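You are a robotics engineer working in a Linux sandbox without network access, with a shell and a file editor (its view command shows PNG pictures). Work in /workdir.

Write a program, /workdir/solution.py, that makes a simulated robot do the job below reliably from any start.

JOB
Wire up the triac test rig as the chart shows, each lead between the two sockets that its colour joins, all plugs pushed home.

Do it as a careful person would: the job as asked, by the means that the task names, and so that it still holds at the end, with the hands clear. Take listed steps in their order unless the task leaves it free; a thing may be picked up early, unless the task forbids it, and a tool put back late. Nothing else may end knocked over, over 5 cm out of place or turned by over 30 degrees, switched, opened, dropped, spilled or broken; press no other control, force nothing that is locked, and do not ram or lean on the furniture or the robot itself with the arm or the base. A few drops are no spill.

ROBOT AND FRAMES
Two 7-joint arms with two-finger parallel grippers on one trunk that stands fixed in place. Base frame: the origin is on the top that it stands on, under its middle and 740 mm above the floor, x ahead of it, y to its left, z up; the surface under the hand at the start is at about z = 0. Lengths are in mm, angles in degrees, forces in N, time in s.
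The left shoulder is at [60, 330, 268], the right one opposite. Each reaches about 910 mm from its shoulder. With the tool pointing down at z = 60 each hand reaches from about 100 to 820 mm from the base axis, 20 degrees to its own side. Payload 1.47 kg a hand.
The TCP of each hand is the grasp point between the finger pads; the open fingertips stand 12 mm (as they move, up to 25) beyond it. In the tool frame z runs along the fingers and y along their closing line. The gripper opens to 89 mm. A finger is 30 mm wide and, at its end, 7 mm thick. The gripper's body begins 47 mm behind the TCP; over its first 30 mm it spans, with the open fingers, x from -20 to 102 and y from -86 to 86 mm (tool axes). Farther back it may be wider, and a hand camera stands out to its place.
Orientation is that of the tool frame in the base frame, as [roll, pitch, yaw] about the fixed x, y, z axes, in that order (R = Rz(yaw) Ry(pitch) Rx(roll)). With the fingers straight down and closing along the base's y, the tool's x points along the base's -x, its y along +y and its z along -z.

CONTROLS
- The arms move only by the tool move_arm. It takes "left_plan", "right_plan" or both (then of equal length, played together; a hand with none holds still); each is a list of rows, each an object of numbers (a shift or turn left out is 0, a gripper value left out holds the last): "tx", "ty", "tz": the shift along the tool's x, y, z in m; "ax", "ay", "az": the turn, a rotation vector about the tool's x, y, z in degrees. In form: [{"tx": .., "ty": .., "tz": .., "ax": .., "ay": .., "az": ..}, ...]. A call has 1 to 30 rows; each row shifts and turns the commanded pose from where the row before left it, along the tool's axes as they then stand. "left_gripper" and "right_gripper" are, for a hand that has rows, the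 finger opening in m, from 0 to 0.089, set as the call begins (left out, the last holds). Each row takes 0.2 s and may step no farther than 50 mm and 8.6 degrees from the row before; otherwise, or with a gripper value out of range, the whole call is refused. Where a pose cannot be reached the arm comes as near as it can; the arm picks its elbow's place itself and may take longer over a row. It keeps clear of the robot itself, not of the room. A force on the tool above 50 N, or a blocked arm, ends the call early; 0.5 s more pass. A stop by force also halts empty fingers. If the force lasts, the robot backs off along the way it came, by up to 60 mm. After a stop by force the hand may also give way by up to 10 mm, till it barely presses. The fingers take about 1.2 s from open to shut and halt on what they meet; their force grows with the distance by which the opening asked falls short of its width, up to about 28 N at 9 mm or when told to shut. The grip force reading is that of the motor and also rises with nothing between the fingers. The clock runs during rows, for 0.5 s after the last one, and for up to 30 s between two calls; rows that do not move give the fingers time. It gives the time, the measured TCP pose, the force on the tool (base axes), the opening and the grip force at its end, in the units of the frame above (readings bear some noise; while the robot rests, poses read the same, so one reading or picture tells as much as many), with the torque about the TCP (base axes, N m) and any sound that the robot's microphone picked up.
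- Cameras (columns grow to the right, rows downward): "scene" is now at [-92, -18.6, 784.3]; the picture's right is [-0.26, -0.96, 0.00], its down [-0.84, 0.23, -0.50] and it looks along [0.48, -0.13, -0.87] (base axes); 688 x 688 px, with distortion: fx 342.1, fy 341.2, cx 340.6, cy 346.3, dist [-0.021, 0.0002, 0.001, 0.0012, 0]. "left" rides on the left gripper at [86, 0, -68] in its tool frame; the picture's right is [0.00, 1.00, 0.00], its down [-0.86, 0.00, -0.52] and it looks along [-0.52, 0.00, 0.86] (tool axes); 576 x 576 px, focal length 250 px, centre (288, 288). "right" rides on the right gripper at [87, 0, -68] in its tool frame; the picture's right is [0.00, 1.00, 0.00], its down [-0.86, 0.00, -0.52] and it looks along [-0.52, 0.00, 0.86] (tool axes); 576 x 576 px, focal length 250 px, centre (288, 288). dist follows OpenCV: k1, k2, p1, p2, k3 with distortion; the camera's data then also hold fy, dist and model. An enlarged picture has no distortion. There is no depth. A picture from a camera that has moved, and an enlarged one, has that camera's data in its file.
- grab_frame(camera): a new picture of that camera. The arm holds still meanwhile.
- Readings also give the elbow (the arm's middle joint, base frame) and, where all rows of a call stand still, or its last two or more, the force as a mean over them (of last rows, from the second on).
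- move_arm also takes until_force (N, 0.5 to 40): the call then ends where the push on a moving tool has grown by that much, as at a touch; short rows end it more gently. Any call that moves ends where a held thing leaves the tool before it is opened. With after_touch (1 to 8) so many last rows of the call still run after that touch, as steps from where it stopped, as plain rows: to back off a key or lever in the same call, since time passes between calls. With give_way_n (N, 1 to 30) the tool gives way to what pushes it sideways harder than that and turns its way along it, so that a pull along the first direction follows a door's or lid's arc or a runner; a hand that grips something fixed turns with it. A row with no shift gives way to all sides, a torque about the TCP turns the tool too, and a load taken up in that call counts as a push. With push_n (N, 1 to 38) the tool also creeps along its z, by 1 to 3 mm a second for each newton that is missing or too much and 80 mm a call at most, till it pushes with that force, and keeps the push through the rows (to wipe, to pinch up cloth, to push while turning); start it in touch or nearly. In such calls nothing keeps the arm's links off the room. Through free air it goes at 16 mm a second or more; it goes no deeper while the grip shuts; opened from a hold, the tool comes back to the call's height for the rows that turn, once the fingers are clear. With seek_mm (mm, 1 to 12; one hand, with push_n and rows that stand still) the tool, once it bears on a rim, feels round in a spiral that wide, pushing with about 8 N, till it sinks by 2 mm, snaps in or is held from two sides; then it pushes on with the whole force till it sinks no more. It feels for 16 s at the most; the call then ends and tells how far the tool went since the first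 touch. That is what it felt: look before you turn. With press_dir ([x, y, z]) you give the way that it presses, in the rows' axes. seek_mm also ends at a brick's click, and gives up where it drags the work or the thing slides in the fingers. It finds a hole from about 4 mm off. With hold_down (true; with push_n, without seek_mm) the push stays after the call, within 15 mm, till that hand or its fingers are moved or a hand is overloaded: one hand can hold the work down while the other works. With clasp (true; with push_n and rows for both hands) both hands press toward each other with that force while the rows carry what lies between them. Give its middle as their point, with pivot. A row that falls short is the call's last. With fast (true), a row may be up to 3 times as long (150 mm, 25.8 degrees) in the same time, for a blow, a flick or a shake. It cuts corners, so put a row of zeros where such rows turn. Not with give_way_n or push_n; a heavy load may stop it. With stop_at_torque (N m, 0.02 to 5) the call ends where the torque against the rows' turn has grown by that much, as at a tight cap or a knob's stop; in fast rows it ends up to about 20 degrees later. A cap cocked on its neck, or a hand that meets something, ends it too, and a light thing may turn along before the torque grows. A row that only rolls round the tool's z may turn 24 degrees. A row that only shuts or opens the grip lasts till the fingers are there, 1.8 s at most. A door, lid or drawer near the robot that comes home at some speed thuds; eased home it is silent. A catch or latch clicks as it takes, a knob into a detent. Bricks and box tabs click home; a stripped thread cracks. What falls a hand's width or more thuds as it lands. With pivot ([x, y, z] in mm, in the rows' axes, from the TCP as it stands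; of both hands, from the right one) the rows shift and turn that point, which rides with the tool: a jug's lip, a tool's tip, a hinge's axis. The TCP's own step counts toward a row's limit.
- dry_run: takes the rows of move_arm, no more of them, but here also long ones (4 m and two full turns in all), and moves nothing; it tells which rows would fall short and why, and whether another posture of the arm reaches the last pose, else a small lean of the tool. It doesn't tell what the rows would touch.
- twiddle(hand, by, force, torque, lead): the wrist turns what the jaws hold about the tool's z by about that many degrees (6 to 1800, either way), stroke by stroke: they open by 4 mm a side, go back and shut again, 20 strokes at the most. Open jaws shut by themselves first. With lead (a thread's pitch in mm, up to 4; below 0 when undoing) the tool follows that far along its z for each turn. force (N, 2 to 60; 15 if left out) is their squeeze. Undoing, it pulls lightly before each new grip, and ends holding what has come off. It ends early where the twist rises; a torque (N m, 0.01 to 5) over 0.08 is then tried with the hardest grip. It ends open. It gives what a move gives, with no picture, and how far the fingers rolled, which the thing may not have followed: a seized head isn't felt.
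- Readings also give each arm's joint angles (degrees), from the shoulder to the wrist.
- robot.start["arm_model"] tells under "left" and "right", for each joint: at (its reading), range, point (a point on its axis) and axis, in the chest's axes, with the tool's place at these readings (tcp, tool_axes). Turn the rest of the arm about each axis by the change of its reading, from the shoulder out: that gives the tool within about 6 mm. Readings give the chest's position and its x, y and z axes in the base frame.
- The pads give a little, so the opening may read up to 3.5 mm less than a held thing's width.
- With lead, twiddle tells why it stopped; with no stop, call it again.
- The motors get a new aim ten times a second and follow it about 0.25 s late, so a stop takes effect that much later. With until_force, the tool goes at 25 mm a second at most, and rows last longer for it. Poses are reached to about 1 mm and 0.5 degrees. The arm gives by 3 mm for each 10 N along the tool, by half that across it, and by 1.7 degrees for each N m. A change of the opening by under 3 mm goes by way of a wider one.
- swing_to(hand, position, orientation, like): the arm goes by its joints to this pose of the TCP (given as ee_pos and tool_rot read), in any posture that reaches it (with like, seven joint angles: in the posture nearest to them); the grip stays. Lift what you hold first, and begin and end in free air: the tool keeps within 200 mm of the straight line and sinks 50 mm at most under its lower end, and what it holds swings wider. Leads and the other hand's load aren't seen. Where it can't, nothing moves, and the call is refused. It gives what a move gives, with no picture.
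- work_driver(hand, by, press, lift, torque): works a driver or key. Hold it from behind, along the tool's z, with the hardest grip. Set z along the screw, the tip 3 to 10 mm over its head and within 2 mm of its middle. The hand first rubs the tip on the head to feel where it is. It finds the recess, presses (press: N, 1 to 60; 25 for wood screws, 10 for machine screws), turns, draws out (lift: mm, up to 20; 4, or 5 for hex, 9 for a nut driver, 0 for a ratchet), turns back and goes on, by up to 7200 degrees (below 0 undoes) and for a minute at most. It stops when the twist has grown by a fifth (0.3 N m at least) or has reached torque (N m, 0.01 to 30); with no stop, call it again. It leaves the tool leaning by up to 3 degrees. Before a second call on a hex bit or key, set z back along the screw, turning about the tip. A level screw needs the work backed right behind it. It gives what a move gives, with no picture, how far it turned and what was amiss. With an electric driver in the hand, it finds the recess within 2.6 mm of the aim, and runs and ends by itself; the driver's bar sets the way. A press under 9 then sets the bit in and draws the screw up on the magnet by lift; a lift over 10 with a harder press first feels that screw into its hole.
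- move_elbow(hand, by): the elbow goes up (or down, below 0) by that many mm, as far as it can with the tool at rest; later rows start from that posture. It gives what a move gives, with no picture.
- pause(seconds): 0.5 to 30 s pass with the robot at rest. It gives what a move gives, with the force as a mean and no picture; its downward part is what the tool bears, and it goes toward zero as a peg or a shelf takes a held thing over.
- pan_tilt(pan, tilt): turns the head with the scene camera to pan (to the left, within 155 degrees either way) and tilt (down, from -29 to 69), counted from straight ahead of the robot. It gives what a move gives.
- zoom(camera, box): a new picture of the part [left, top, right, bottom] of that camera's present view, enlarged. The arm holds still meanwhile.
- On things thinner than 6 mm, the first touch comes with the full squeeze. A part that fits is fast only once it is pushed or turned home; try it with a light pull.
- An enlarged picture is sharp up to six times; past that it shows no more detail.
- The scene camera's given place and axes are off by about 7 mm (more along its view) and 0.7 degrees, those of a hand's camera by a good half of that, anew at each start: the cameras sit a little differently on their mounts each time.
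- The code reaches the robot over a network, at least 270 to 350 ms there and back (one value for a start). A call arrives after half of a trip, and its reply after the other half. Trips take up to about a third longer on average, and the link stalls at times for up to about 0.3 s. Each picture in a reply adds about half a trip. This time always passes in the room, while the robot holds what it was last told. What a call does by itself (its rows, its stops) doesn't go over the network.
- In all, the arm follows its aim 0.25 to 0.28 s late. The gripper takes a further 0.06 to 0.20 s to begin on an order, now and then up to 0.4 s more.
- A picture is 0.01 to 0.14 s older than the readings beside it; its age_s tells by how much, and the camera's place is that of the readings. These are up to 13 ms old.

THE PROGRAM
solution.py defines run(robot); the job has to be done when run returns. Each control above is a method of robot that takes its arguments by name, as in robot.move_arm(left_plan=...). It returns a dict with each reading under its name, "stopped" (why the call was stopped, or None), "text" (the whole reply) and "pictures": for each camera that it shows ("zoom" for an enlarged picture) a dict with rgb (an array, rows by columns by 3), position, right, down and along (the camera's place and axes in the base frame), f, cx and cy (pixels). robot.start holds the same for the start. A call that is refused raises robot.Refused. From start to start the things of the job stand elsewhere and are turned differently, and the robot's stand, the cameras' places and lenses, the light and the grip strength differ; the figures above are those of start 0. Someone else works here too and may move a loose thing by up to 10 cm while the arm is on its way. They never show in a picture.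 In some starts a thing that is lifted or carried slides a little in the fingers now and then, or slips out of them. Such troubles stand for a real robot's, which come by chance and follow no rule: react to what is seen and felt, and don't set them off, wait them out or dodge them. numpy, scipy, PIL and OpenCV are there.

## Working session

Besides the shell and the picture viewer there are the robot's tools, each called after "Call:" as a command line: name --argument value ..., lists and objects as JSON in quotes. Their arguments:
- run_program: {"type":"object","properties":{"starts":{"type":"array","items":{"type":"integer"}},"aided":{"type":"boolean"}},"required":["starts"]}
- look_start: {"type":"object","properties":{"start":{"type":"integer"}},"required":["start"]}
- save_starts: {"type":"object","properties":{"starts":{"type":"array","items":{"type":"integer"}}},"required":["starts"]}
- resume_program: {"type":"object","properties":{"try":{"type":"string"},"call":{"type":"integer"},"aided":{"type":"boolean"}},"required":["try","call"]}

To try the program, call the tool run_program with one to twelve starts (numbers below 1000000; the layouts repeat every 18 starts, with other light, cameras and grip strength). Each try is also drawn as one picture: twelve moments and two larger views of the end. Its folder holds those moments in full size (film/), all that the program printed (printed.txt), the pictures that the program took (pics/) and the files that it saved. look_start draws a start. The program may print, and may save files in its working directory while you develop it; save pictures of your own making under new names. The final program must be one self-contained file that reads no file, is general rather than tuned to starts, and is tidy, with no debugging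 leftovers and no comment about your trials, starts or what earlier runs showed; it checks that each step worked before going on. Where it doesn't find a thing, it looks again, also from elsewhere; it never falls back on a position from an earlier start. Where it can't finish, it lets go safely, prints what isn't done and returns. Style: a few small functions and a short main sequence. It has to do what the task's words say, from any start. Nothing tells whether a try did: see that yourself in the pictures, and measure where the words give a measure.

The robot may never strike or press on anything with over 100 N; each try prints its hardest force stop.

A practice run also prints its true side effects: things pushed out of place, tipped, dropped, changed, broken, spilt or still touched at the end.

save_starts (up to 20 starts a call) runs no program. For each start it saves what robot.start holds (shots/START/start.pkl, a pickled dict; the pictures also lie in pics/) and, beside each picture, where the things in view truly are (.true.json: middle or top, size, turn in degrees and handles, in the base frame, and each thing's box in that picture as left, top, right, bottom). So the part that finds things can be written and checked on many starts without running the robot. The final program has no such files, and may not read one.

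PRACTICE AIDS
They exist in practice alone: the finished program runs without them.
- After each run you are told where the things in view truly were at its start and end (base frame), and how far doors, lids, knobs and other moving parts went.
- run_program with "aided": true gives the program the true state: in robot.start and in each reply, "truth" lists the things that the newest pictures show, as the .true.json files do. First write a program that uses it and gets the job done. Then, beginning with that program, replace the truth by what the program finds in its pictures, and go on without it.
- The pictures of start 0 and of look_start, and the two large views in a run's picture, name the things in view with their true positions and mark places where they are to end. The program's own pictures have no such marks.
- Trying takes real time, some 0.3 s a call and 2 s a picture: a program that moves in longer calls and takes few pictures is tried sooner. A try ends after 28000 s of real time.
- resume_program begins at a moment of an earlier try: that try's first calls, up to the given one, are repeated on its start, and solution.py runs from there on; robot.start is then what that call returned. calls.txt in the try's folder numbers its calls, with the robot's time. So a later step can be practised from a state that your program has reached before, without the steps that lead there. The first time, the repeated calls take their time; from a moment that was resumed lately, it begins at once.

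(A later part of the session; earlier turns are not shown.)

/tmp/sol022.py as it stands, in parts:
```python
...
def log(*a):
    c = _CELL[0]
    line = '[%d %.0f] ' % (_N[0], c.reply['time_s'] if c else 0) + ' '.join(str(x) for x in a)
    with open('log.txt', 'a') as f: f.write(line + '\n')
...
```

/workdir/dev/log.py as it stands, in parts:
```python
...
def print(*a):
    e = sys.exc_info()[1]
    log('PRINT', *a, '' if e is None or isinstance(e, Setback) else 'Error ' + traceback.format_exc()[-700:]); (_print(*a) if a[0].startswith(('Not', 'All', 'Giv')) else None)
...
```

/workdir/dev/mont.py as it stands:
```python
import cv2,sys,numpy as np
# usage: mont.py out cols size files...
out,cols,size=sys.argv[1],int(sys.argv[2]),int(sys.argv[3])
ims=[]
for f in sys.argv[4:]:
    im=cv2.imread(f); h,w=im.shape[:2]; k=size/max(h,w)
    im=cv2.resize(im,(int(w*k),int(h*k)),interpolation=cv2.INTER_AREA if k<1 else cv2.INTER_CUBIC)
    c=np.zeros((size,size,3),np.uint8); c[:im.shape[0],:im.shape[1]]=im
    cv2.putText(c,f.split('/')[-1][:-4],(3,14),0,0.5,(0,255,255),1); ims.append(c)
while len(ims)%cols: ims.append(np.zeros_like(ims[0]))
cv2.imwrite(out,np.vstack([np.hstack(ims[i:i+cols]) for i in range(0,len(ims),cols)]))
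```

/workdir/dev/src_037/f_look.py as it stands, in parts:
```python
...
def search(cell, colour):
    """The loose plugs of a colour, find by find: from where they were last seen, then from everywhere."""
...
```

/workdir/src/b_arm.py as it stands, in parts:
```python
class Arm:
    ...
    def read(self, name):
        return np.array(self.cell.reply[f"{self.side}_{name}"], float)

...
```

```bash
cd /workdir; for s in 0 3 13 5 16; do echo == $s; grep -E "LEAD|FORCE|plan |back |PRINT|caught|PUSH|HANDOVER|DONE" runs/038_start$s/log.txt | cut -c1-150; done
```

```text
== 0
[42 74] LEAD red []
[70 149]   FORCE 30
[70 149]   plan 0.1s -30 [448. -11. 220.] h83 awk 0
[81 166]   plan 0.0s None [448. -11. 220.] h83 awk 0
[89 178]   back from [448.1 -11.8 219.4] [441.7 -72.2 495.8]
[90 180]   back to [401.1 -16.  219.8] [425.  -71.8 470.2] [0.1 0.1 1.4]
[91 180]   caught pushed 0.0 12.3
[91 180]  HANDOVER right
[104 204]   FORCE 90
[104 204]   plan 1.1s -90 [342.  66. 220.] h281 awk 34
[116 227]   plan 0.1s None [343.  59. 219.] h282 awk 38
[124 238]   back from [343.4  58.4 216.3] [389.1  59.1 464.7]
[125 242]   back to [406.2 -14.3 217.1] [405.2  31.7 440.3] [-0.2  0.1  0.3]
[126 242]   caught pushed 0.0 11.9
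[140 273]   PUSH True [ 0.3 -0.5  0.1] F [-0.6  1.8  2.8] open 12.3
[150 289]   PUSH True [ 0.8 -1.2 -0.4] F [0.5 0.5 0.2] open 11.9
[154 306]  DONE red 2 2
[154 306] LEAD yellow [1, 4]
[164 331] LEAD blue [1, 4]
[191 399]   FORCE 180
[191 399] PRINT The blue lead: the plug hangs turned out of the hand's reach. 
[205 428]   plan 0.2s None [405. -18. 219.] h301 awk 3
[213 440]   caught pushed 0.0 11.8
[213 440]  HANDOVER left
[228 472]   plan 0.1s None [403. -25. 218.] h144 awk 13
[236 486]   caught pushed 0.0 11.9
[248 514]   PUSH True [ 0.   0.1 -0.7] F [-2.1  1.8  3.1] open 11.9
[258 536]   PUSH True [0.1 0.9 0.1] F [ 0.4 -0.6  0.2] open 11.8
[262 554]  DONE blue 4 4
[262 554] LEAD yellow [1, 4, 6, 8]
== 3
[42 71] LEAD red []
[70 145]   FORCE 120
[70 145]   plan 1.2s -120 [ 527. -129.  220.] h87 awk 27
[81 167]   plan 0.0s None [ 520. -121.  220.] h88 awk 48
[89 179]   back from [ 521.2 -120.7  216.7] [ 459.2 -116.8  510.5]
[90 184]   back to [393.4 -26.5 216.5] [420.5 -80.5 484.7] [-0.5  0.2  0.5]
[91 184]   caught pushed 0.0 11.9
[91 184]  HANDOVER right
[104 208]   FORCE 150
[104 208]   plan 3.2s -210 [449. 112. 220.] h265 awk 20
[115 234]   plan 0.0s None [447. 116. 219.] h262 awk 17
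[123 247]   back from [448.9 116.5 217.4] [423.5  71.4 467.4]
[124 254]   back to [403.7 -16.7 217.8] [402.6  34.8 442.9] [ 0.9  0.  -0.4]
[125 254]   caught pushed 0.0 12.1
[138 281]   PUSH True [ 0.1 -0.   0. ] F [-0.5 -0.5  1.6] open 11.9
[146 292]   PUSH True [ 0.2 -0.7 -0.2] F [-1.  -1.   0.3] open 12.1
[150 310]  DONE red 2 2
[150 310] LEAD yellow [1, 4]
[179 387]   FORCE 30
[179 387]   plan 0.1s 30 [359. -40. 220.] h50 awk 2
[190 404]   plan 0.1s None [362. -35. 219.] h42 awk 3
[198 417]   back from [363.4 -36.4 217.6] [403.3 -81.2 495.2]
[199 419]   back to [403.9 -13.1 218. ] [418.1 -73.4 469.5] [ 0.1 -0.4 -0.1]
[200 419]   caught pushed 0.0 12.2
[200 419]  HANDOVER right
[213 440]   FORCE 90
[213 440]   plan 0.6s -270 [470.  47. 220.] h300 awk 2
[225 465]   plan 0.0s None [468.  49. 216.] h303 awk 3
[233 478]   back from [467.4  49.5 213.1] [424.3  45.  463.5]
[235 487]   back to [402.7 -14.2 213.7] [398.1  29.9 439.1] [-0.4 -0.4  0.6]
[236 487]   caught pushed 0.0 12.1
[251 522]   PUSH True [-0.1  0.2 -0.1] F [ 1.  -0.7  0.4] open 12.2
[261 538]   PUSH True [ 0.5 -2.8 -0.2] F [ 0.   0.5 -0.1] open 12.1
[265 556]  DONE yellow 4 4
[265 556] LEAD blue [1, 2, 4, 5]
== 13
[42 74] LEAD red []
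[70 157]   FORCE 30
[70 157]   plan 0.1s 30 [352. -32. 220.] h52 awk 3
[81 175]   plan 0.0s None [357. -34. 218.] h47 awk 4
[89 188]   back from [357.4 -34.5 216.9] [404.8 -73.7 486.4]
[90 190]   back to [403.1 -20.9 218.2] [425.5 -77.9 462.1] [0.  0.8 0.7]
[91 190]   caught pushed 0.0 12.0
[91 190]  HANDOVER right
[106 215]   FORCE 90
[106 215]   plan 2.0s -240 [486.  90. 220.] h312 awk 6
[118 242]   plan 0.0s None [476.  91. 218.] h310 awk 4
[126 255]   back from [476.   93.  216.4] [435.6  69.  464.4]
[128 264]   back to [407.7  -6.9 214.5] [407.   39.6 440.9] [ 0.3 -0.4  1.2]
[129 264]   caught pushed 0.0 12.0
[143 296]   PUSH True [ 0.5  1.8 -0.2] F [ 0.1 -0.4  0.7] open 12.0
[153 318]   PUSH True [ 1.1 -1.1 -0.3] F [ 0.  -0.6  0.2] open 12.0
[157 336]  DONE red 2 2
[157 336] LEAD yellow [1, 4]
[186 424]   FORCE 180
[188 429]   plan 1.2s 300 [497. -36. 220.] h57 awk 12
[200 456]   plan 0.0s None [493. -43. 218.] h57 awk 7
[208 469]   back from [493.6 -44.2 217.3] [452.3 -86.3 493.1]
[210 479]   back to [405.  -22.1 217.2] [420.4 -79.  468.3] [ 0.5 -0.1  0.1]
[211 479]   caught pushed 0.0 11.9
[211 479]  HANDOVER right
[224 500]   FORCE 120
[226 505]   plan 0.6s -300 [467.   9. 220.] h294 awk 2
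[238 529]   plan 0.0s None [471.  15. 217.] h294 awk 2
[246 542]   back from [472.8  14.1 215.5] [428.9  39.2 425.1]
[248 552]   back to [405.6 -17.8 214.3] [406.6  32.3 400.5] [-0.1 -0.6  0.6]
[249 552]   caught pushed 0.0 12.1
== 5
[43 74] LEAD red []
[71 156]   FORCE 120
[71 156]   plan 0.4s 210 [ 472. -187.  220.] h68 awk 0
[82 178]   plan 0.0s None [ 461. -178.  219.] h55 awk 13
[90 190]   back from [ 459.8 -174.7  216.6] [ 416.4 -150.1  494.7]
[91 197]   back to [407.9 -33.2 216.2] [430.3 -75.2 470. ] [-1.2  0.2  0.4]
[92 197]   caught pushed 0.0 11.9
[92 197]  HANDOVER right
[106 220]   FORCE 150
[107 225]   plan 1.9s -210 [462. 118. 220.] h222 awk 12
[118 246]   plan 0.0s None [456. 121. 219.] h220 awk 12
[126 261]   back from [456.4 118.1 218.5] [429.7  73.9 457.2]
[127 268]   back to [405.4 -16.3 218.8] [405.9  34.3 432.3] [0.1 0.7 0.4]
[128 268]   caught pushed 0.0 12.2
[128 268] PRINT The red lead: the hands find no way to the sockets. 
[128 268]  HANDOVER left
[143 310]   plan 2.0s 240 [ 409. -167.  220.] h257 awk 7
[155 335]   plan 0.4s None [ 395. -155.  220.] h122 awk 40
[163 349]   back from [ 392.2 -156.2  220.1] [ 376.4 -109.8  452.9]
[165 358]   back to [397.6 -35.2 219.7] [365.1 -72.8 428.3] [-0.3 -0.1 -0.7]
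[166 358]   caught pushed 0.0 11.8
[181 393]   PUSH True [-0.6  1.8 -0. ] F [ 0.6 -0.1  1.2] open 11.8
[189 404]   PUSH True [ 0.9 -0.9 -0.3] F [-0.1 -0.1 -0.3] open 12.2
[193 422]  DONE red 2 2
[193 422] LEAD yellow [1, 4]
[225 503]   FORCE 30
[225 503]   plan 0.2s -30 [451. -14. 220.] h88 awk 12
[236 520]   plan 0.0s None [440. -15. 219.] h91 awk 14
[244 533]   back from [438.9 -15.3 217.8] [435.3 -77.7 492.8]
[245 535]   back to [391.1 -21.8 218.4] [418.2 -78.2 469.2] [ 0.   0.2 -0.2]
[246 535]   caught pushed 0.0 11.9
[246 535]  HANDOVER right
[259 556]   FORCE 90
[259 556]   plan 0.5s -90 [337.  60. 220.] h296 awk 33
== 16
[42 71] LEAD red []
[70 146]   FORCE 120
[73 153]   plan 0.4s 120 [ 366. -170.  220.] h51 awk 6
[84 171] PRINT The red lead: the plug hangs turned out of the hand's reach. 
[98 202]   plan 0.2s None [399. -16. 206.] h81 awk 2
[106 214]   caught pushed 0.0 11.8
[106 214]  HANDOVER right
[122 245]   plan 0.1s None [409.  -5. 225.] h285 awk 2
[130 258]   caught pushed 0.0 12.0
[143 287]   PUSH True [-0.1  0.3 -0.1] F [-0.6  0.1  0.1] open 11.8
[153 304]   PUSH True [-0.6 -2.1 -0.2] F [-0.1  0.1  0.5] open 12.0
[157 322]  DONE red 2 2
[157 322] LEAD yellow [1, 4]
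[186 397]   FORCE 150
[186 397] PRINT The yellow lead: the plug hangs turned out of the hand's reach. 
[200 430]   plan 0.1s None [394. -12. 214.] h88 awk 4
[208 442]   caught pushed 0.0 12.4
[208 442]  HANDOVER right
[224 470]   plan 0.1s None [412. -14. 217.] h262 awk 2
[232 483]   caught pushed 0.0 12.1
[257 530]   PUSH True [-0.4 -0.2 -0.1] F [0.1 0.8 0.4] open 12.4
[267 547]   PUSH True [-1.4 -3.  -0.4] F [ 0.4 -0.1  0.6] open 12.1
```

```bash
cd /workdir; ls runs/038_start11 | tr '\n' ' '; ls runs/038_start11/film; cd runs/038_start11; python ../../dev/mont.py /tmp/a.png 3 500 v0188.png v0191.png v0197.png $(ls film/* | tail -4 | head -3); sed -n 195,210p calls.txt | cut -c1-330
```

```text
calls.txt film film.png h0004_x.png h0046_x.png h0048_x.png h0056_x.png h0064_x.png h0140_spread.png h0142_over.png h0167_x.png h0175_x.png h0184_x.png log.txt pics printed.txt solution.py state_0046_survey.pkl state_0164_lead.pkl v0008.pkl v0008.png v0011.pkl v0011.png v0014.pkl v0014.png v0017.pkl v0017.png v0021.pkl v0021.png v0025.pkl v0025.png v0029.pkl v0029.png v0033.pkl v0033.png v0036.pkl v0036.png v0039.pkl v0039.png v0042.pkl v0042.png v0045.pkl v0045.png v0051.pkl v0051.png v0054.pkl v0054.png v0059.pkl v0059.png v0062.pkl v0062.png v0067.pkl v0067.png v0070.pkl v0070.png v0075.pkl v0075.png v0084.pkl v0084.png v0087.pkl v0087.png v0090.pkl v0090.png v0098.pkl v0098.png v0101.pkl v0101.png v0104.pkl v0104.png v0107.pkl v0107.png v0110.pkl v0110.png v0121.pkl v0121.png v0124.pkl v0124.png v0127.pkl v0127.png v0130.pkl v0130.png v0133.pkl v0133.png v0144.pkl v0144.png v0152.pkl v0152.png v0170.pkl v0170.png v0173.pkl v0173.png v0178.pkl v0178.png v0181.pkl v0181.png v0188.pkl v0188.png v0191.pkl v0191.png v0197.pkl v0197.png v0213.pkl v0213.png v0216.pkl v0216.png v0223.pkl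 v0223.png v0226.pkl v0226.png v0233.pkl v0233.png v0236.pkl v0236.png v0243.pkl v0243.png v0246.pkl v0246.png v0253.pkl v0253.png v0256.pkl v0256.png 00_0s.png
01_27s.png
02_49s.png
03_78s.png
04_104s.png
05_136s.png
06_197s.png
07_245s.png
08_306s.png
09_387s.png
10_483s.png
11_581s.png
195 431.4 s move_arm
196 432.4 s move_arm
197 432.8 s zoom
198 434.9 s move_arm
199 436.9 s move_arm
200 438.2 s move_arm
201 439.8 s move_arm
202 440.9 s swing_to
203 450.3 s move_arm
204 453.6 s move_arm
205 455.1 s move_arm
206 463.9 s move_arm
207 464.9 s move_arm
208 477.6 s move_arm
209 483.4 s swing_to
210 484.4 s move_arm
```

View /tmp/a.png

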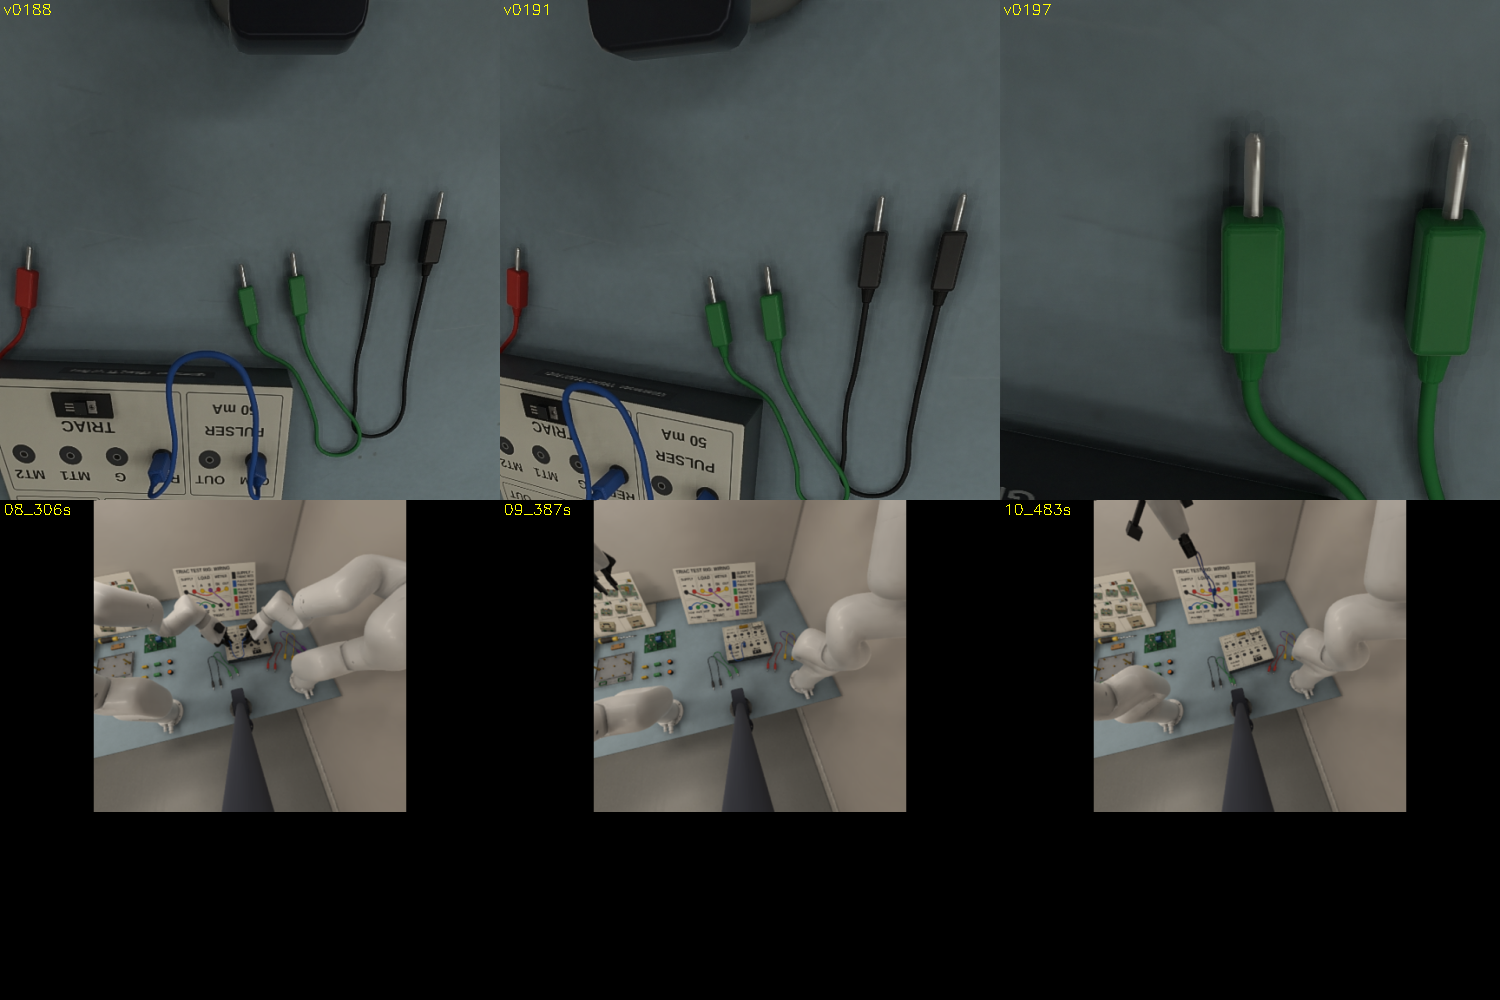

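```bash
cd /workdir; cat src/f_look.py src/e_plug.py; sed -n 1,70p src/c_view.py
```

```text
# ---------------------------------------------------------------- looking for plugs that lie about

Lying = namedtuple("Lying", "pose clear crowding exposure")
SIGHT = 190.0


def stations(cell):
    """Places to look at that together cover the table within reach."""
    x, y, _ = cell.rig.at
    side = max(cell.wall + 130, y - 260)
    places = [(280, side), (480, side), (180, cell.wall + 150), (x - 160, y), (260, y + 250), (260, 240),
              (460, y + 260), (x, y), (480, 240), (140, 100), (x + 150, y), (330, 380)]
    return [np.array([*place, 0.0]) for place in places]


def note_floor(cell, views):
    """Keep where the views show bare table."""
    seen = np.any([view.sees(FLOOR) for view in views], 0)
    cell.covered[seen] = np.all([view.like("table", FLOOR) < 0.4 for view in views], 0)[seen]


def bareness(view, plug):
    """How much bare table the view shows round what may be a plug."""
    return view.like("table", sheet(plug.at, *plug.axes.T[:2], (30, 24), 3)).mean()


def glance(cell, spot):
    """Look down at a place with the nearer hand and note what may be plugs there. Gives the arm and its view."""
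    for arm in cell.nearer_first(spot):
        with suppress(Setback):
            arm.other.rest()
            arm.reach(looking(spot, 330))
            view = arm.snap(spot, SIGHT)
            note_floor(cell, [view])
            for colour in filter(cell.empty, COLOURS):
                spots = plug_spots(view, colour, plug_pose([*spot[:2], 6], 0), SIGHT + 60)
                hints = [(bareness(view, plug) * looks_wired([view], colour, plug), plug) for plug in spots]
                hints += [hint for hint in cell.hints[colour] if not view.sees(hint[1].at + CROSS).all()]
                cell.hints[colour] = sorted(hints, key=lambda hint: -hint[0])
            return arm, view
    raise Setback("no hand can look there")


def exposure(view, colour, plug):
    """How many leads' worth of the colour shows in one piece with this plug, before it runs under something."""
    pieces, _ = ndimage.label(view.like(colour, sheet(plug.at, X, Y, (200, 200), 1.0)) > 0.25, np.ones((3, 3)))
    return (pieces == pieces[200, 200]).sum() / 2000


def settle(colour, views, plug):
    """The pose of a lying plug that fits the views near a guess, taken as flat unless it clearly is not; or None."""
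    outline = Outline(views, colour, plug)
    fit = outline.fit(plug, "xyzdh")
    at, axes = fit.pose
    flat = outline.fit(plug_pose([*at[:2], 6 + PANEL * (at[2] > PANEL - 10)], heading_of(axes[:, 0])), "xyh")
    sunk = at[2] - 10 * abs(axes[2, 0]) < 4.5
    fit = flat if sunk or flat.cost < fit.cost + 7 * len(views) else fit
    return fit.pose if min(outline.match(fit)) > 0.72 and looks_wired(views, colour, fit.pose) else None


def lying(cell, colour, views, hint):
    """What lies where a plug was hinted at: a plug that is clear to see, one in a heap of its lead, or None."""
    clear = settle(colour, views, rough_plug(views, colour, hint, range(0, -95, -3), "xyzh"))
    at, axes = pose = clear or hint
    beside = sheet(at, *axes.T[:2], (14, 18), 1.0)[:, np.r_[:8, 29:36]]
    crowding = np.mean(np.min([np.max([view.like(c, beside) for c in COLOURS], 0) for view in views], 0))
    shown = max(exposure(view, colour, pose) for view in views)
    heap = crowding > 0.1 and 0.7 < shown < 1.4 and bareness(views[0], pose) > 0.35
    return Lying(pose, bool(clear), crowding, min(shown, 1)) if (clear or heap) and gaps(at, cell.obstacles()) > 0 else None


def inspect(cell, colour, spot):
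    """The loose plugs of a colour near a place, measured from two sides."""
    arm, first = glance(cell, spot)
    hints = [plug for _, plug in cell.hints[colour] if first.sees(plug.at + CROSS).all()]
    if not hints:
        return []
    at, axes = min(hints, key=lambda plug: length(plug.at - spot))
    away = -np.sign(axes[:, 1] @ (at - cell.rig.at))
    arm.reach(orbited(shifted(arm.pose, (at - spot) * [1, 1, 0]), at, axis, angle * away)
              for axis in axes.T[:2] for angle in (22, -22, 14, -14))
    views = [first, arm.snap(at, SIGHT - 40)]
    note_floor(cell, views)
    found = [lying(cell, colour, views, hint) for hint in hints if views[1].sees(hint.at + CROSS).all()]
    found = sorted(filter(None, found), key=lambda plug: not plug.clear)
    return [plug for k, plug in enumerate(found) if all(length(plug.pose.at - seen.pose.at) > 9 for seen in found[:k])]


def search(cell, colour):
    """The loose plugs of a colour, find by find: from where they were last seen, then from everywhere."""
    tried = []
    while True:
        likely = [plug.at * [1, 1, 0] for merit, plug in cell.hints[colour] if merit > 0.3]
        doubtful = [plug.at * [1, 1, 0] for _, plug in cell.hints[colour]]
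        places = [at for at in likely + stations(cell) + doubtful if all(length(at - old) > 70 for old in tried)]
        if not places:
            return
        tried.append(places[0])
        with suppress(Setback):
            yield inspect(cell, colour, places[0])


# ---------------------------------------------------------------- plugs

# A plug's pose: the middle of its body, x along the pin, y and z square to its sides.
SHOULDER_X = 14.0
# Body, relief and the start of the cable as rounded boxes: middle, half sizes, rounding.
PLUG_PARTS = [(0.3 * X, np.array([11.5, 4, 4]), 2.0), (-14 * X, 1.5 * X, 3.1), (-19 * X, 2 * X, 2.3),
              (-24 * X, 3 * X, 1.7)]
CROSS = 28 * np.array([X, -X, Y, -Y])
PITCH = 1.5
Fit = namedtuple("Fit", "pose spread cost")


def plug_pose(at, heading, dip=0):
    return Pose(np.array(at, float), turn(Z, heading) @ turn(Y, dip))


def plug_template(heading):
    """Weights that answer to a plug's body with its cable behind it and nothing in front or beside it."""
    along, across = np.moveaxis((sheet(np.zeros(3), X, Y, (33, 33), PITCH) @ turn(Z, heading))[..., :2], -1, 0)
    across = np.abs(across)
    zones = [(1.0, (np.abs(along) < 13) & (across < 5)),
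             (0.25, (np.abs(along + 21) < 6) & (across < 2.2)),
             (-0.4, (np.abs(along) < 14) & (np.abs(across - 12) < 2.5)),
             (-0.4, (np.abs(along - 22) < 4) & (across < 6)),
             (-0.3, (np.abs(along + 24) < 4) & (np.abs(across - 8) < 2.5))]
    return sum(weight * zone / zone.sum() for weight, zone in zones).astype(np.float32)


TEMPLATES = {heading: plug_template(heading) for heading in range(-180, 180, 12)}


def plug_spots(view, colour, plane, half, within=180, least=0.72):
    """Poses in the xy plane of a frame, turned from its x by within at most, where the view may show a plug."""
    points = sheet(plane.at, *plane.axes.T[:2], (half, half), PITCH)
    image = view.like(colour, points).astype(np.float32)
    headings = [heading for heading in TEMPLATES if abs(heading) <= within]
    scores = np.array([cv2.filter2D(image, -1, TEMPLATES[h], borderType=cv2.BORDER_CONSTANT) for h in headings])
    best = scores.max(0)
    peaks = np.argwhere((best > least) & (best == ndimage.maximum_filter(best, 11)))
    peaks = sorted(peaks.tolist(), key=lambda peak: -best[tuple(peak)])[:8]
    return [Pose(points[r, c], plane.axes @ turn(Z, headings[scores[:, r, c].argmax()])) for r, c in peaks]


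def outside(plug, origin, rays):
    """How far each ray passes from the plug; below zero it hits it."""
    d = rays @ plug.axes
    j, k = [1, 2, 0], [2, 0, 1]
    width = np.hypot(d[:, j], d[:, k]) + 1e-9
    nearest = 1e3
    for middle, half, rounding in PLUG_PARTS:
        o = (origin - plug.at) @ plug.axes - middle
        miss = np.abs(o[j] * d[:, k] - o[k] * d[:, j]) - half[j] * np.abs(d[:, k]) - half[k] * np.abs(d[:, j])
        nearest = np.minimum(nearest, (miss / width).max(1) - rounding)
    return nearest


class Outline:
    """What some views show of one colour round a place, to be matched by a plug's outline."""

    def __init__(self, views, colour, plug, margin=8):
        self.sights, self.areas = [], []
        for view in views:
            ray = unit(plug.at - view.at)
            side = unit(np.cross(ray, view.axes[:, 1]))
            points = sheet(plug.at, side, np.cross(ray, side), (36, 36), 0.8)
            rays = unit(points - view.at)
            gap = outside(plug, view.at, rays.reshape(-1, 3)).reshape(points.shape[:2])
            hidden = np.max([view.like(other, points) for other in HUES if other != colour], 0) > 0.5
            used = view.sees(points) & (gap < margin) & ~(hidden & (plug.axes[2, 0] > -0.7))
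            self.sights.append((view.at, rays[used], view.like(colour, points)[used]))
            self.areas.append(0.85 * (gap < 0).sum())

    def fit(self, plug, free, soft=0.4):
        """Adjust what free names: x, y and z of the place, and the plug's roll, dip and heading."""
        chosen = np.array([name in free for name in "xyzrdh"] + [soft < 1])

        def posed(values):
            p = np.zeros(7)
            p[chosen] = values
            return Pose(plug.at + p[:3], plug.axes @ spin(np.radians(p[3:6] * [8, 3, 3]))), 0.5 + p[6] / 3

        def misses(values):
            pose, spread = posed(values)
            return np.concatenate([expit((spread - outside(pose, origin, rays)) / soft) - seen
                                   for origin, rays, seen in self.sights] + [[(spread - 0.5) * 3]])

        result = least_squares(misses, np.zeros(chosen.sum()), max_nfev=12, ftol=2e-3)
        return Fit(*posed(result.x), 2 * result.cost)

    def match(self, fit):
        """For each view: the colour's share inside the outline less its share just outside."""
        shares = []
        for (origin, rays, seen), area in zip(self.sights, self.areas):
            gap = outside(fit.pose, origin, rays) - fit.spread
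            inner, rim = gap < -0.7, (gap > 1) & (gap < 4)
            shares.append(seen[inner].sum() / max(inner.sum(), area, 1) - seen[rim].sum() / max(rim.sum(), 1))
        return shares


def rough_plug(views, colour, plug, depths, free):
    """A plug's pose, roughly, from where the first view shows it and how far along that ray the second one puts it."""
    ray = unit(plug.at - views[0].at)
    inner = sheet(plug.at, *plug.axes.T[:2], (13, 5), 2.0)
    depth = max(depths, key=lambda depth: views[1].like(colour, inner + depth * ray).mean() - abs(depth) / 500)
    plug = shifted(plug, depth * ray)
    return Outline(views, colour, plug).fit(plug, free, 1.0).pose


def looks_wired(views, colour, plug):
    """Whether a thin cable of the plug's colour leaves its tail."""
    tail = sheet(plug.at - 25 * plug.axes[:, 0], *plug.axes.T[:2], (5, 8), 1.0)
    return any(view.like(colour, tail).max(1).mean() > 0.4 for view in views)


# ---------------------------------------------------------------- pictures

# Hues are log(red / green) and log(blue / green), with the rig's panel taken as white.
HUES = {"red": (0.96, 0.01), "yellow": (0.21, -1.24), "green": (-0.82, -0.51), "blue": (-0.45, 0.64),
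        "purple": (0.54, 0.86)}
BLACK_HUE, TABLE_HUE = np.array([-0.02, 0.06]), np.array([-0.15, 0.15])
COLOURS = [*HUES, "black"]


class View:
    """A picture with its camera; fix is the camera's error, as a shift and a turn in its own axes."""

    def __init__(self, picture, fix=np.zeros(6), on_hand=True, white=1.0):
        self.picture, self.on_hand, self.white = picture, on_hand, white
        self.f, self.middle = picture["f"], np.array([picture["cx"], picture["cy"]]) - 0.5
        self.correct(fix)

    def correct(self, fix):
        axes = np.array([self.picture[k] for k in ("right", "down", "along")], float).T
        self.at, self.axes = self.picture["position"] + axes @ fix[:3], axes @ spin(np.radians(fix[3:]))

    def slopes(self, points):
        d = (points - self.at) @ self.axes
        return d[..., :2] / np.maximum(d[..., 2:], 1.0)

    def sees(self, points):
        """Whether the points are in the picture and clear of the hand's own fingers."""
        slopes = self.slopes(points)
        pixels = slopes * self.f + self.middle
        inside = ((pixels > 1) & (pixels < self.picture["rgb"].shape[0] - 2)).all(-1)
        return inside & (slopes[..., 1] < 0.06) if self.on_hand else inside

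    def sample(self, image, points):
        """The image's values at points given as rows by columns by 3."""
        pixels = (self.slopes(points) * self.f + self.middle).astype(np.float32)
        return cv2.remap(image, pixels, None, cv2.INTER_LINEAR, borderMode=cv2.BORDER_REPLICATE)

    def colours(self, points):
        return self.sample(self.picture["rgb"], points).astype(np.float32)

    @cached_property
    def likeness(self):
        """How much each pixel looks like each lead's colour and like the table, from 0 to 1."""
        rgb = cv2.GaussianBlur(self.picture["rgb"].astype(np.float32), (0, 0), 0.9) / self.white + 0.01
        hue = np.log(rgb[..., ::2] / rgb[..., 1:2])
        maps = {"table": ramp(np.linalg.norm(hue - TABLE_HUE, axis=-1), 0.14, 0.07)}
        tint = hue - TABLE_HUE / 2
        strength = np.linalg.norm(tint, axis=-1)
        for colour, pure in HUES.items():
            pure = pure - TABLE_HUE / 2
            along = tint @ unit(pure)
            maps[colour] = ramp(along / length(pure), 0.25, 0.65) * ramp(along / (strength + 1e-6), 0.82, 0.92)
        bright = rgb.max(-1)
        around = cv2.morphologyEx(bright, cv2.MORPH_CLOSE, np.ones((int(40 * self.f / self.at[2]) | 1,) * 2, np.uint8))
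        bluish = np.maximum((hue - BLACK_HUE) @ unit(TABLE_HUE - BLACK_HUE), 0)
        maps["black"] = ramp(bright / around + 1.6 * bluish, 0.7, 0.52) * ramp(strength, 0.33, 0.23)
        maps["table"] *= 1 - maps["black"]
        return {name: image.astype(np.float32) for name, image in maps.items()}

    def like(self, name, points):
        return self.sample(self.likeness[name], points) * self.sees(points)


def ramp(value, zero, one):
    return np.clip((value - zero) / (one - zero), 0, 1)


def sheet(middle, up, left, half, pitch):
```

```bash
cd /workdir; python - <<'EOF'
import glob,re
n=0
for f in sorted(glob.glob('runs/0[23]*/log.txt')):
    if f.split('/')[1]<'025': continue
    L=open(f).read().split('\n'); pick=''; plugs=[]
    for i,l in enumerate(L):
        if ' LEAD ' in l: plugs=[]
        if '  plug ' in l or '  heap ' in l: plugs.append(re.sub(r"\['.*","",l[l.index(']')+1:]).strip())
        if 'PICK' in l: pick=l
        if 'gripped' in l:
            n+=1; o=float(l.split('gripped')[1].split()[0])
            if o<10.5 or 13<o<19: print(f.split('/')[1],'THIN',l[:60],re.search(r'toolz.*?open \d+',pick).group(0),plugs[-2:],'->',[x[:80] for x in L[i+1:i+5] if 'PRINT' in x or 'hanging' in x][:1])
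        if '@hoist' in l: print(f.split('/')[1],'HOIST',l[:14],l[-95:],plugs[-2:],re.search(r"\('\[.*?\]",pick).group(0))
print(n)
EOF
python - <<'EOF'
from PIL import Image
a=Image.open('/workdir/runs/038_start11/film/10_483s.png'); b=Image.open('/workdir/runs/038_start11/film/09_387s.png'); c=Image.open('/workdir/runs/038_start11/h0184_x.png'); print(a.size)
w=a.size[0]; o=Image.new('RGB',(1500,500))
for k,i in enumerate((b,a)): o.paste(i.crop((int(.1*w),0,int(.8*w),int(.7*w))).resize((500,500),Image.LANCZOS),(500*k,0))
o.paste(c.resize((500,500)),(1000,0)); o.save('/tmp/a.png')
EOF
```

```text
025_start65 THIN [480 1102]   gripped 2.5 23.7 F [-0.8 -1.  -0.4] match [0.89 toolz', [0.71, 0.0, -0.71], 'shift -18 open 26 ['plug purple [ 217. -366.    9.] h267 crowd 0.26 exp 1.00', 'plug purple [ 200. -355.    6.] h246 crowd 0.41 exp 1.00'] -> ['[489 1139] PRINT The purple lead: no plug is seen hanging. ']
026_start81 THIN [59 127]   gripped 5.4 27.0 F [ 0.  -0.3  1.4] match [0.96]  toolz', [0.8, 0.29, -0.53], 'shift -9 open 31 ['plug red [ 163. -364.    6.] h153 crowd 0.00 exp 1.00', 'plug red [ 180. -330.    6.] h154 crowd 0.01 exp 1.00'] -> []
026_start83 THIN [884 1935]   gripped 2.4 27.1 F [0.9 0.7 0.2] match [0.97] m toolz', [0.71, 0.0, -0.71], 'shift -18 open 19 ['plug purple [ 223. -360.    6.] h276 crowd 0.01 exp 1.00', 'plug purple [ 198. -351.    6.] h245 crowd 0.05 exp 1.00'] -> ['[897 1977] PRINT The purple lead: no plug is seen hanging. ']
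026_start88 HOIST [233 566]      [233 566]     @hoist move_ {'until_force': 20}  ['heard: thud'] ['plug blue [277. 135.   6.] h175 crowd 0.03 exp 1.00', 'plug blue [274. 175.   6.] h172 crowd 0.00 exp 1.00'] ('[274. 175.   6.]
031_start101 THIN [546 1190]   gripped 1.2 26.5 F [-0.1  0.4 -0.2] match [0.8] toolz', [0.66, -0.24, -0.71], 'shift -18 open 41 ['plug purple [ 217. -367.   11.] h265 crowd 0.27 exp 1.00', 'heap purple [ 200. -354.    6.] h240 crowd 0.38 exp 1.00'] -> ['[546 1190] PRINT The purple lead: the fingers closed on nothing, or on more than']
031_start101 THIN [570 1245]   gripped 1.8 27.6 F [-0.1  0.1 -0.1] match [0.83 toolz', [0.66, 0.24, -0.71], 'shift -9 open 38 ['plug purple [ 213. -366.    6.] h255 crowd 0.30 exp 1.00', 'plug purple [ 200. -353.    6.] h234 crowd 0.45 exp 1.00'] -> ["[583 1288]   hanging [398. -55. 213.] h78 [0.93, 0.93, 0.93] ['0577', '0580', '0"]
031_start105 HOIST [56 127]     @  held thing left ['heard: thud'] ('r', array([ 177., -348.,  164.]), array([-0.1,  0.7,  1.2])) ['plug red [ 168. -360.    6.] h218 crowd 0.00 exp 0.44', 'plug red [ 191. -390.    6.] h218 crowd 0.00 exp 0.36'] ('[ 168. -360.    6.]
031_start105 THIN [74 177]   gripped 0.0 0.2 F [0.1 0.  0.7] match [0.94] move toolz', [0.0, 0.0, -1.0], 'shift -9 open 26 ['plug red [ 309. -450.    6.] h292 crowd 0.00 exp 1.00', 'heap red [ 241. -341.    6.] h108 crowd 0.20 exp 1.00'] -> ['[74 177] PRINT The red lead: the fingers closed on nothing, or on more than the ']
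031_start105 THIN [95 249]   gripped 0.0 0.1 F [-1.2 -0.8 -0.1] match [0.97] m toolz', [0.4, -0.14, -0.91], 'shift -9 open 31 ['plug red [ 192. -390.    6.] h218 crowd 0.00 exp 1.00', 'heap red [ 242. -343.    6.] h108 crowd 0.23 exp 1.00'] -> ['[95 249] PRINT The red lead: the fingers closed on nothing, or on more than the ']
031_start105 THIN [116 321]   gripped 0.0 0.0 F [ 0.8 -1.  -0.3] match [0.97]  toolz', [0.58, -0.41, -0.71], 'shift 8 open 46 ['plug red [ 191. -390.    6.] h219 crowd 0.00 exp 1.00', 'heap red [ 242. -342.    6.] h108 crowd 0.22 exp 0.99'] -> ['[116 321] PRINT The red lead: the fingers closed on nothing, or on more than the']
031_start105 THIN [137 390]   gripped 0.0 0.0 F [ 0.6 -0.7 -0.6] match [0.97]  toolz', [0.4, -0.14, -0.91], 'shift -9 open 31 ['plug red [ 192. -390.    6.] h219 crowd 0.00 exp 1.00', 'heap red [ 243. -344.    6.] h108 crowd 0.27 exp 1.00'] -> ['[137 390] PRINT The red lead: the fingers closed on nothing, or on more than the']
031_start105 THIN [158 464]   gripped 0.0 0.0 F [-0.1  0.4 -0.2] match [0.97]  toolz', [0.35, -0.24, -0.91], 'shift 0 open 40 ['plug red [ 192. -390.    6.] h219 crowd 0.00 exp 0.99', 'heap red [ 242. -343.    6.] h108 crowd 0.24 exp 0.99'] -> ['[158 464] PRINT The red lead: the fingers closed on nothing, or on more than the']
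031_start105 THIN [179 537]   gripped 0.0 0.0 F [-0.4  0.2 -0.6] match [0.97]  toolz', [0.35, -0.24, -0.91], 'shift 8 open 46 ['heap red [ 242. -342.    6.] h264 crowd 0.33 exp 1.00', 'heap red [ 246. -362.    6.] h120 crowd 0.47 exp 1.00'] -> ['[179 537] PRINT The red lead: the fingers closed on nothing, or on more than the']
031_start105 THIN [202 618]   gripped 0.0 0.2 F [-0.7 -0.5  0.4] match [0.97]  toolz', [0.35, -0.24, -0.91], 'shift 0 open 40 ['heap red [ 243. -344.    6.] h108 crowd 0.24 exp 0.99', 'heap red [ 246. -361.    6.] h120 crowd 0.47 exp 0.99'] -> ['[202 618] PRINT The red lead: the fingers closed on nothing, or on more than the']
031_start105 THIN [223 691]   gripped 0.0 0.0 F [-0.4 -0.5 -0.1] match [0.97]  toolz', [0.35, -0.24, -0.91], 'shift 0 open 40 ['plug red [ 192. -390.    6.] h219 crowd 0.00 exp 0.99', 'heap red [ 242. -343.    6.] h108 crowd 0.24 exp 1.00'] -> ['[223 691] PRINT The red lead: the fingers closed on nothing, or on more than the']
031_start105 THIN [244 765]   gripped 0.0 0.1 F [0.9 0.  0. ] match [0.97] mov toolz', [0.58, -0.41, -0.71], 'shift 0 open 33 ['plug red [ 192. -390.    6.] h218 crowd 0.00 exp 0.99', 'heap red [ 242. -342.    6.] h108 crowd 0.22 exp 1.00'] -> ['[244 765] PRINT The red lead: the fingers closed on nothing, or on more than the']
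031_start105 THIN [265 837]   gripped 0.0 0.1 F [0.3 0.2 0.3] match [0.97] mov toolz', [0.58, -0.41, -0.71], 'shift 0 open 40 ['heap red [ 243. -343.    6.] h108 crowd 0.21 exp 1.00', 'heap red [ 246. -361.    6.] h120 crowd 0.46 exp 1.00'] -> ['[265 837] PRINT The red lead: the fingers closed on nothing, or on more than the']
031_start105 THIN [286 909]   gripped 0.0 0.0 F [-0.3  0.7  0.4] match [0.97]  toolz', [0.58, -0.41, -0.71], 'shift 0 open 40 ['plug red [ 192. -390.    6.] h218 crowd 0.00 exp 0.99', 'heap red [ 242. -343.    6.] h108 crowd 0.25 exp 0.99'] -> ['[286 909] PRINT The red lead: the fingers closed on nothing, or on more than the']
031_start105 THIN [307 980]   gripped 0.0 0.1 F [ 0.6 -0.3 -0.1] match [0.97]  toolz', [0.35, -0.24, -0.91], 'shift 0 open 40 ['plug red [ 192. -390.    6.] h218 crowd 0.00 exp 1.00', 'heap red [ 242. -342.    6.] h264 crowd 0.34 exp 0.99'] -> ['[307 980] PRINT The red lead: the fingers closed on nothing, or on more than the']
031_start105 THIN [328 1049]   gripped 0.0 0.0 F [-0.7 -1.3  0. ] match [0.97] toolz', [0.4, -0.14, -0.91], 'shift -9 open 38 ['heap red [ 243. -343.    6.] h108 crowd 0.22 exp 1.00', 'heap red [ 246. -361.    6.] h120 crowd 0.46 exp 1.00'] -> ['[328 1049] PRINT The red lead: the fingers closed on nothing, or on more than th']
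031_start105 THIN [351 1127]   gripped 0.0 0.0 F [-0.4  0.5  0. ] match [0.95] toolz', [0.71, 0.0, -0.71], 'shift 0 open 26 ['plug yellow [ 147. -467.    6.] h219 crowd 0.00 exp 0.41', 'plug yellow [ 172. -496.    6.] h220 crowd 0.00 exp 0.41'] -> ['[351 1127] PRINT The yellow lead: the fingers closed on nothing, or on more than']
031_start105 THIN [372 1196]   gripped 0.0 0.1 F [-0.8 -0.9 -1. ] match [0.97] toolz', [0.71, 0.0, -0.71], 'shift -9 open 26 ['plug yellow [ 148. -467.    6.] h220 crowd 0.00 exp 0.42', 'plug yellow [ 172. -496.    6.] h220 crowd 0.00 exp 0.41'] -> ['[372 1196] PRINT The yellow lead: the fingers closed on nothing, or on more than']
031_start105 THIN [393 1266]   gripped 0.0 0.0 F [ 0.   0.  -0.1] match [0.93] toolz', [0.71, 0.0, -0.71], 'shift 0 open 19 ['plug yellow [ 148. -467.    6.] h219 crowd 0.00 exp 0.41', 'plug yellow [ 172. -496.    6.] h220 crowd 0.00 exp 0.41'] -> ['[393 1266] PRINT The yellow lead: the fingers closed on nothing, or on more than']
031_start105 THIN [414 1334]   gripped 0.0 0.0 F [ 0.4  0.2 -1.3] match [0.96] toolz', [0.71, 0.0, -0.71], 'shift 0 open 26 ['plug yellow [ 148. -467.    6.] h220 crowd 0.00 exp 0.42', 'plug yellow [ 172. -496.    6.] h220 crowd 0.00 exp 0.41'] -> ['[414 1334] PRINT The yellow lead: the fingers closed on nothing, or on more than']
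031_start105 THIN [435 1406]   gripped 0.0 0.1 F [ 0.  -0.5  0.6] match [0.96] toolz', [0.71, 0.0, -0.71], 'shift -9 open 19 ['plug yellow [ 148. -467.    6.] h220 crowd 0.00 exp 0.41', 'plug yellow [ 172. -496.    6.] h220 crowd 0.00 exp 0.41'] -> ['[435 1406] PRINT The yellow lead: the fingers closed on nothing, or on more than']
031_start105 THIN [456 1474]   gripped 0.0 0.1 F [ 0.4 -0.1  0. ] match [1.0]  toolz', [0.4, -0.14, -0.91], 'shift 8 open 37 ['plug yellow [ 148. -466.    6.] h220 crowd 0.00 exp 0.42', 'plug yellow [ 172. -496.    6.] h220 crowd 0.00 exp 0.41'] -> ['[456 1474] PRINT The yellow lead: the fingers closed on nothing, or on more than']
031_start105 THIN [477 1543]   gripped 0.0 0.1 F [-0.2  0.4  0.5] match [0.97] toolz', [0.71, 0.0, -0.71], 'shift -9 open 19 ['plug yellow [ 148. -467.    6.] h220 crowd 0.00 exp 0.42', 'plug yellow [ 172. -496.    6.] h220 crowd 0.00 exp 0.41'] -> ['[477 1543] PRINT The yellow lead: the fingers closed on nothing, or on more than']
031_start105 THIN [500 1619]   gripped 0.0 0.1 F [-0.2  0.5 -0.1] match [0.95] toolz', [0.71, 0.0, -0.71], 'shift 0 open 26 ['plug yellow [ 147. -467.    6.] h220 crowd 0.00 exp 0.42', 'plug yellow [ 172. -496.    6.] h220 crowd 0.00 exp 0.41'] -> ['[500 1619] PRINT The yellow lead: the fingers closed on nothing, or on more than']
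031_start105 THIN [521 1688]   gripped 0.0 0.1 F [-0.9 -0.8  0.4] match [0.92] toolz', [0.71, 0.0, -0.71], 'shift -9 open 26 ['plug yellow [ 148. -467.    6.] h219 crowd 0.00 exp 0.41', 'plug yellow [ 172. -496.    6.] h220 crowd 0.00 exp 0.41'] -> ['[521 1688] PRINT The yellow lead: the fingers closed on nothing, or on more than']
031_start105 THIN [542 1758]   gripped 0.0 0.0 F [ 0.2 -0.2  0.1] match [0.95] toolz', [0.66, -0.24, -0.71], 'shift -9 open 38 ['plug yellow [ 148. -467.    6.] h219 crowd 0.00 exp 0.42', 'plug yellow [ 172. -496.    6.] h220 crowd 0.00 exp 0.41'] -> ['[542 1758] PRINT The yellow lead: the fingers closed on nothing, or on more than']
031_start105 THIN [563 1827]   gripped 0.0 0.1 F [-0.4 -0.3 -0.8] match [0.93] toolz', [0.85, 0.0, -0.53], 'shift 0 open 26 ['plug yellow [ 148. -467.    6.] h219 crowd 0.00 exp 0.41', 'plug yellow [ 172. -496.    6.] h220 crowd 0.00 exp 0.41'] -> ['[563 1827] PRINT The yellow lead: the fingers closed on nothing, or on more than']
031_start105 THIN [584 1896]   gripped 0.0 0.0 F [ 0.4  0.3 -0.2] match [1.0]  toolz', [0.4, -0.14, -0.91], 'shift 8 open 37 ['plug yellow [ 148. -467.    6.] h219 crowd 0.00 exp 0.42', 'plug yellow [ 172. -496.    6.] h220 crowd 0.00 exp 0.41'] -> ['[584 1896] PRINT The yellow lead: the fingers closed on nothing, or on more than']
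031_start105 THIN [605 1963]   gripped 0.0 0.2 F [-0.1 -0.5  1. ] match [0.96] toolz', [0.85, 0.0, -0.53], 'shift -9 open 26 ['plug yellow [ 148. -467.    6.] h219 crowd 0.00 exp 0.42', 'plug yellow [ 172. -496.    6.] h220 crowd 0.00 exp 0.41'] -> ['[605 1963] PRINT The yellow lead: the fingers closed on nothing, or on more than']
031_start105 THIN [626 2034]   gripped 0.0 0.1 F [ 0.1  0.5 -0.1] match [0.94] toolz', [0.4, -0.14, -0.91], 'shift -18 open 41 ['plug yellow [ 148. -467.    6.] h219 crowd 0.00 exp 0.41', 'plug yellow [ 172. -496.    6.] h220 crowd 0.00 exp 0.41'] -> ['[626 2034] PRINT The yellow lead: the fingers closed on nothing, or on more than']
035_start3 THIN [518 1098]   gripped 13.2 28.2 F [0.3 0.3 0.2] match [0.82]  toolz', [0.0, 0.0, -1.0], 'shift 0 open 26 ['plug yellow [244.  79.  13.] h77 crowd 0.05 exp 0.92'] -> ['[527 1129] PRINT The yellow lead: no plug is seen hanging. ']
038_start11 THIN [201 440]   gripped 3.0 25.2 F [ 1.   0.1 10.5] match [0.96] toolz', [0.0, 0.0, -1.0], 'shift 0 open 26 ['plug green [192. -17.   6.] h193 crowd 0.00 exp 1.00', 'plug green [185.  21.   6.] h192 crowd 0.00 exp 1.00'] -> ['[204 454] PRINT The green lead: stopped in row 13 (left hand): the force on the ']
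038_start11 HOIST [203 450]      left hand): the force on the too [] ('l', array([194., -15., 224.]), array([ 1. , -0.6, -3.5])) ['plug green [192. -17.   6.] h193 crowd 0.00 exp 1.00', 'plug green [185.  21.   6.] h192 crowd 0.00 exp 1.00'] ('[192. -17.   6.]
038_start11 HOIST [204 454]      13 (left hand): the force on the to [] ('l', array([197., -21.,  76.]), array([0.3, 1.9, 6.1])) ['plug green [192. -17.   6.] h193 crowd 0.00 exp 1.00', 'plug green [185.  21.   6.] h192 crowd 0.00 exp 1.00'] ('[192. -17.   6.]
038_start11 HOIST [206 464]      the force on the too ['heard: pop'] ('l', array([198., -21., 253.]), array([ 3.1, -4.6, -9.7])) ['plug green [192. -17.   6.] h193 crowd 0.00 exp 1.00', 'plug green [185.  21.   6.] h192 crowd 0.00 exp 1.00'] ('[192. -17.   6.]
038_start11 HOIST [208 478]      [208 478]     @hoist move_ {'until_force': 20}  ['heard: pop'] ['plug green [192. -17.   6.] h193 crowd 0.00 exp 1.00', 'plug green [185.  21.   6.] h192 crowd 0.00 exp 1.00'] ('[192. -17.   6.]
257
(640, 400)
```

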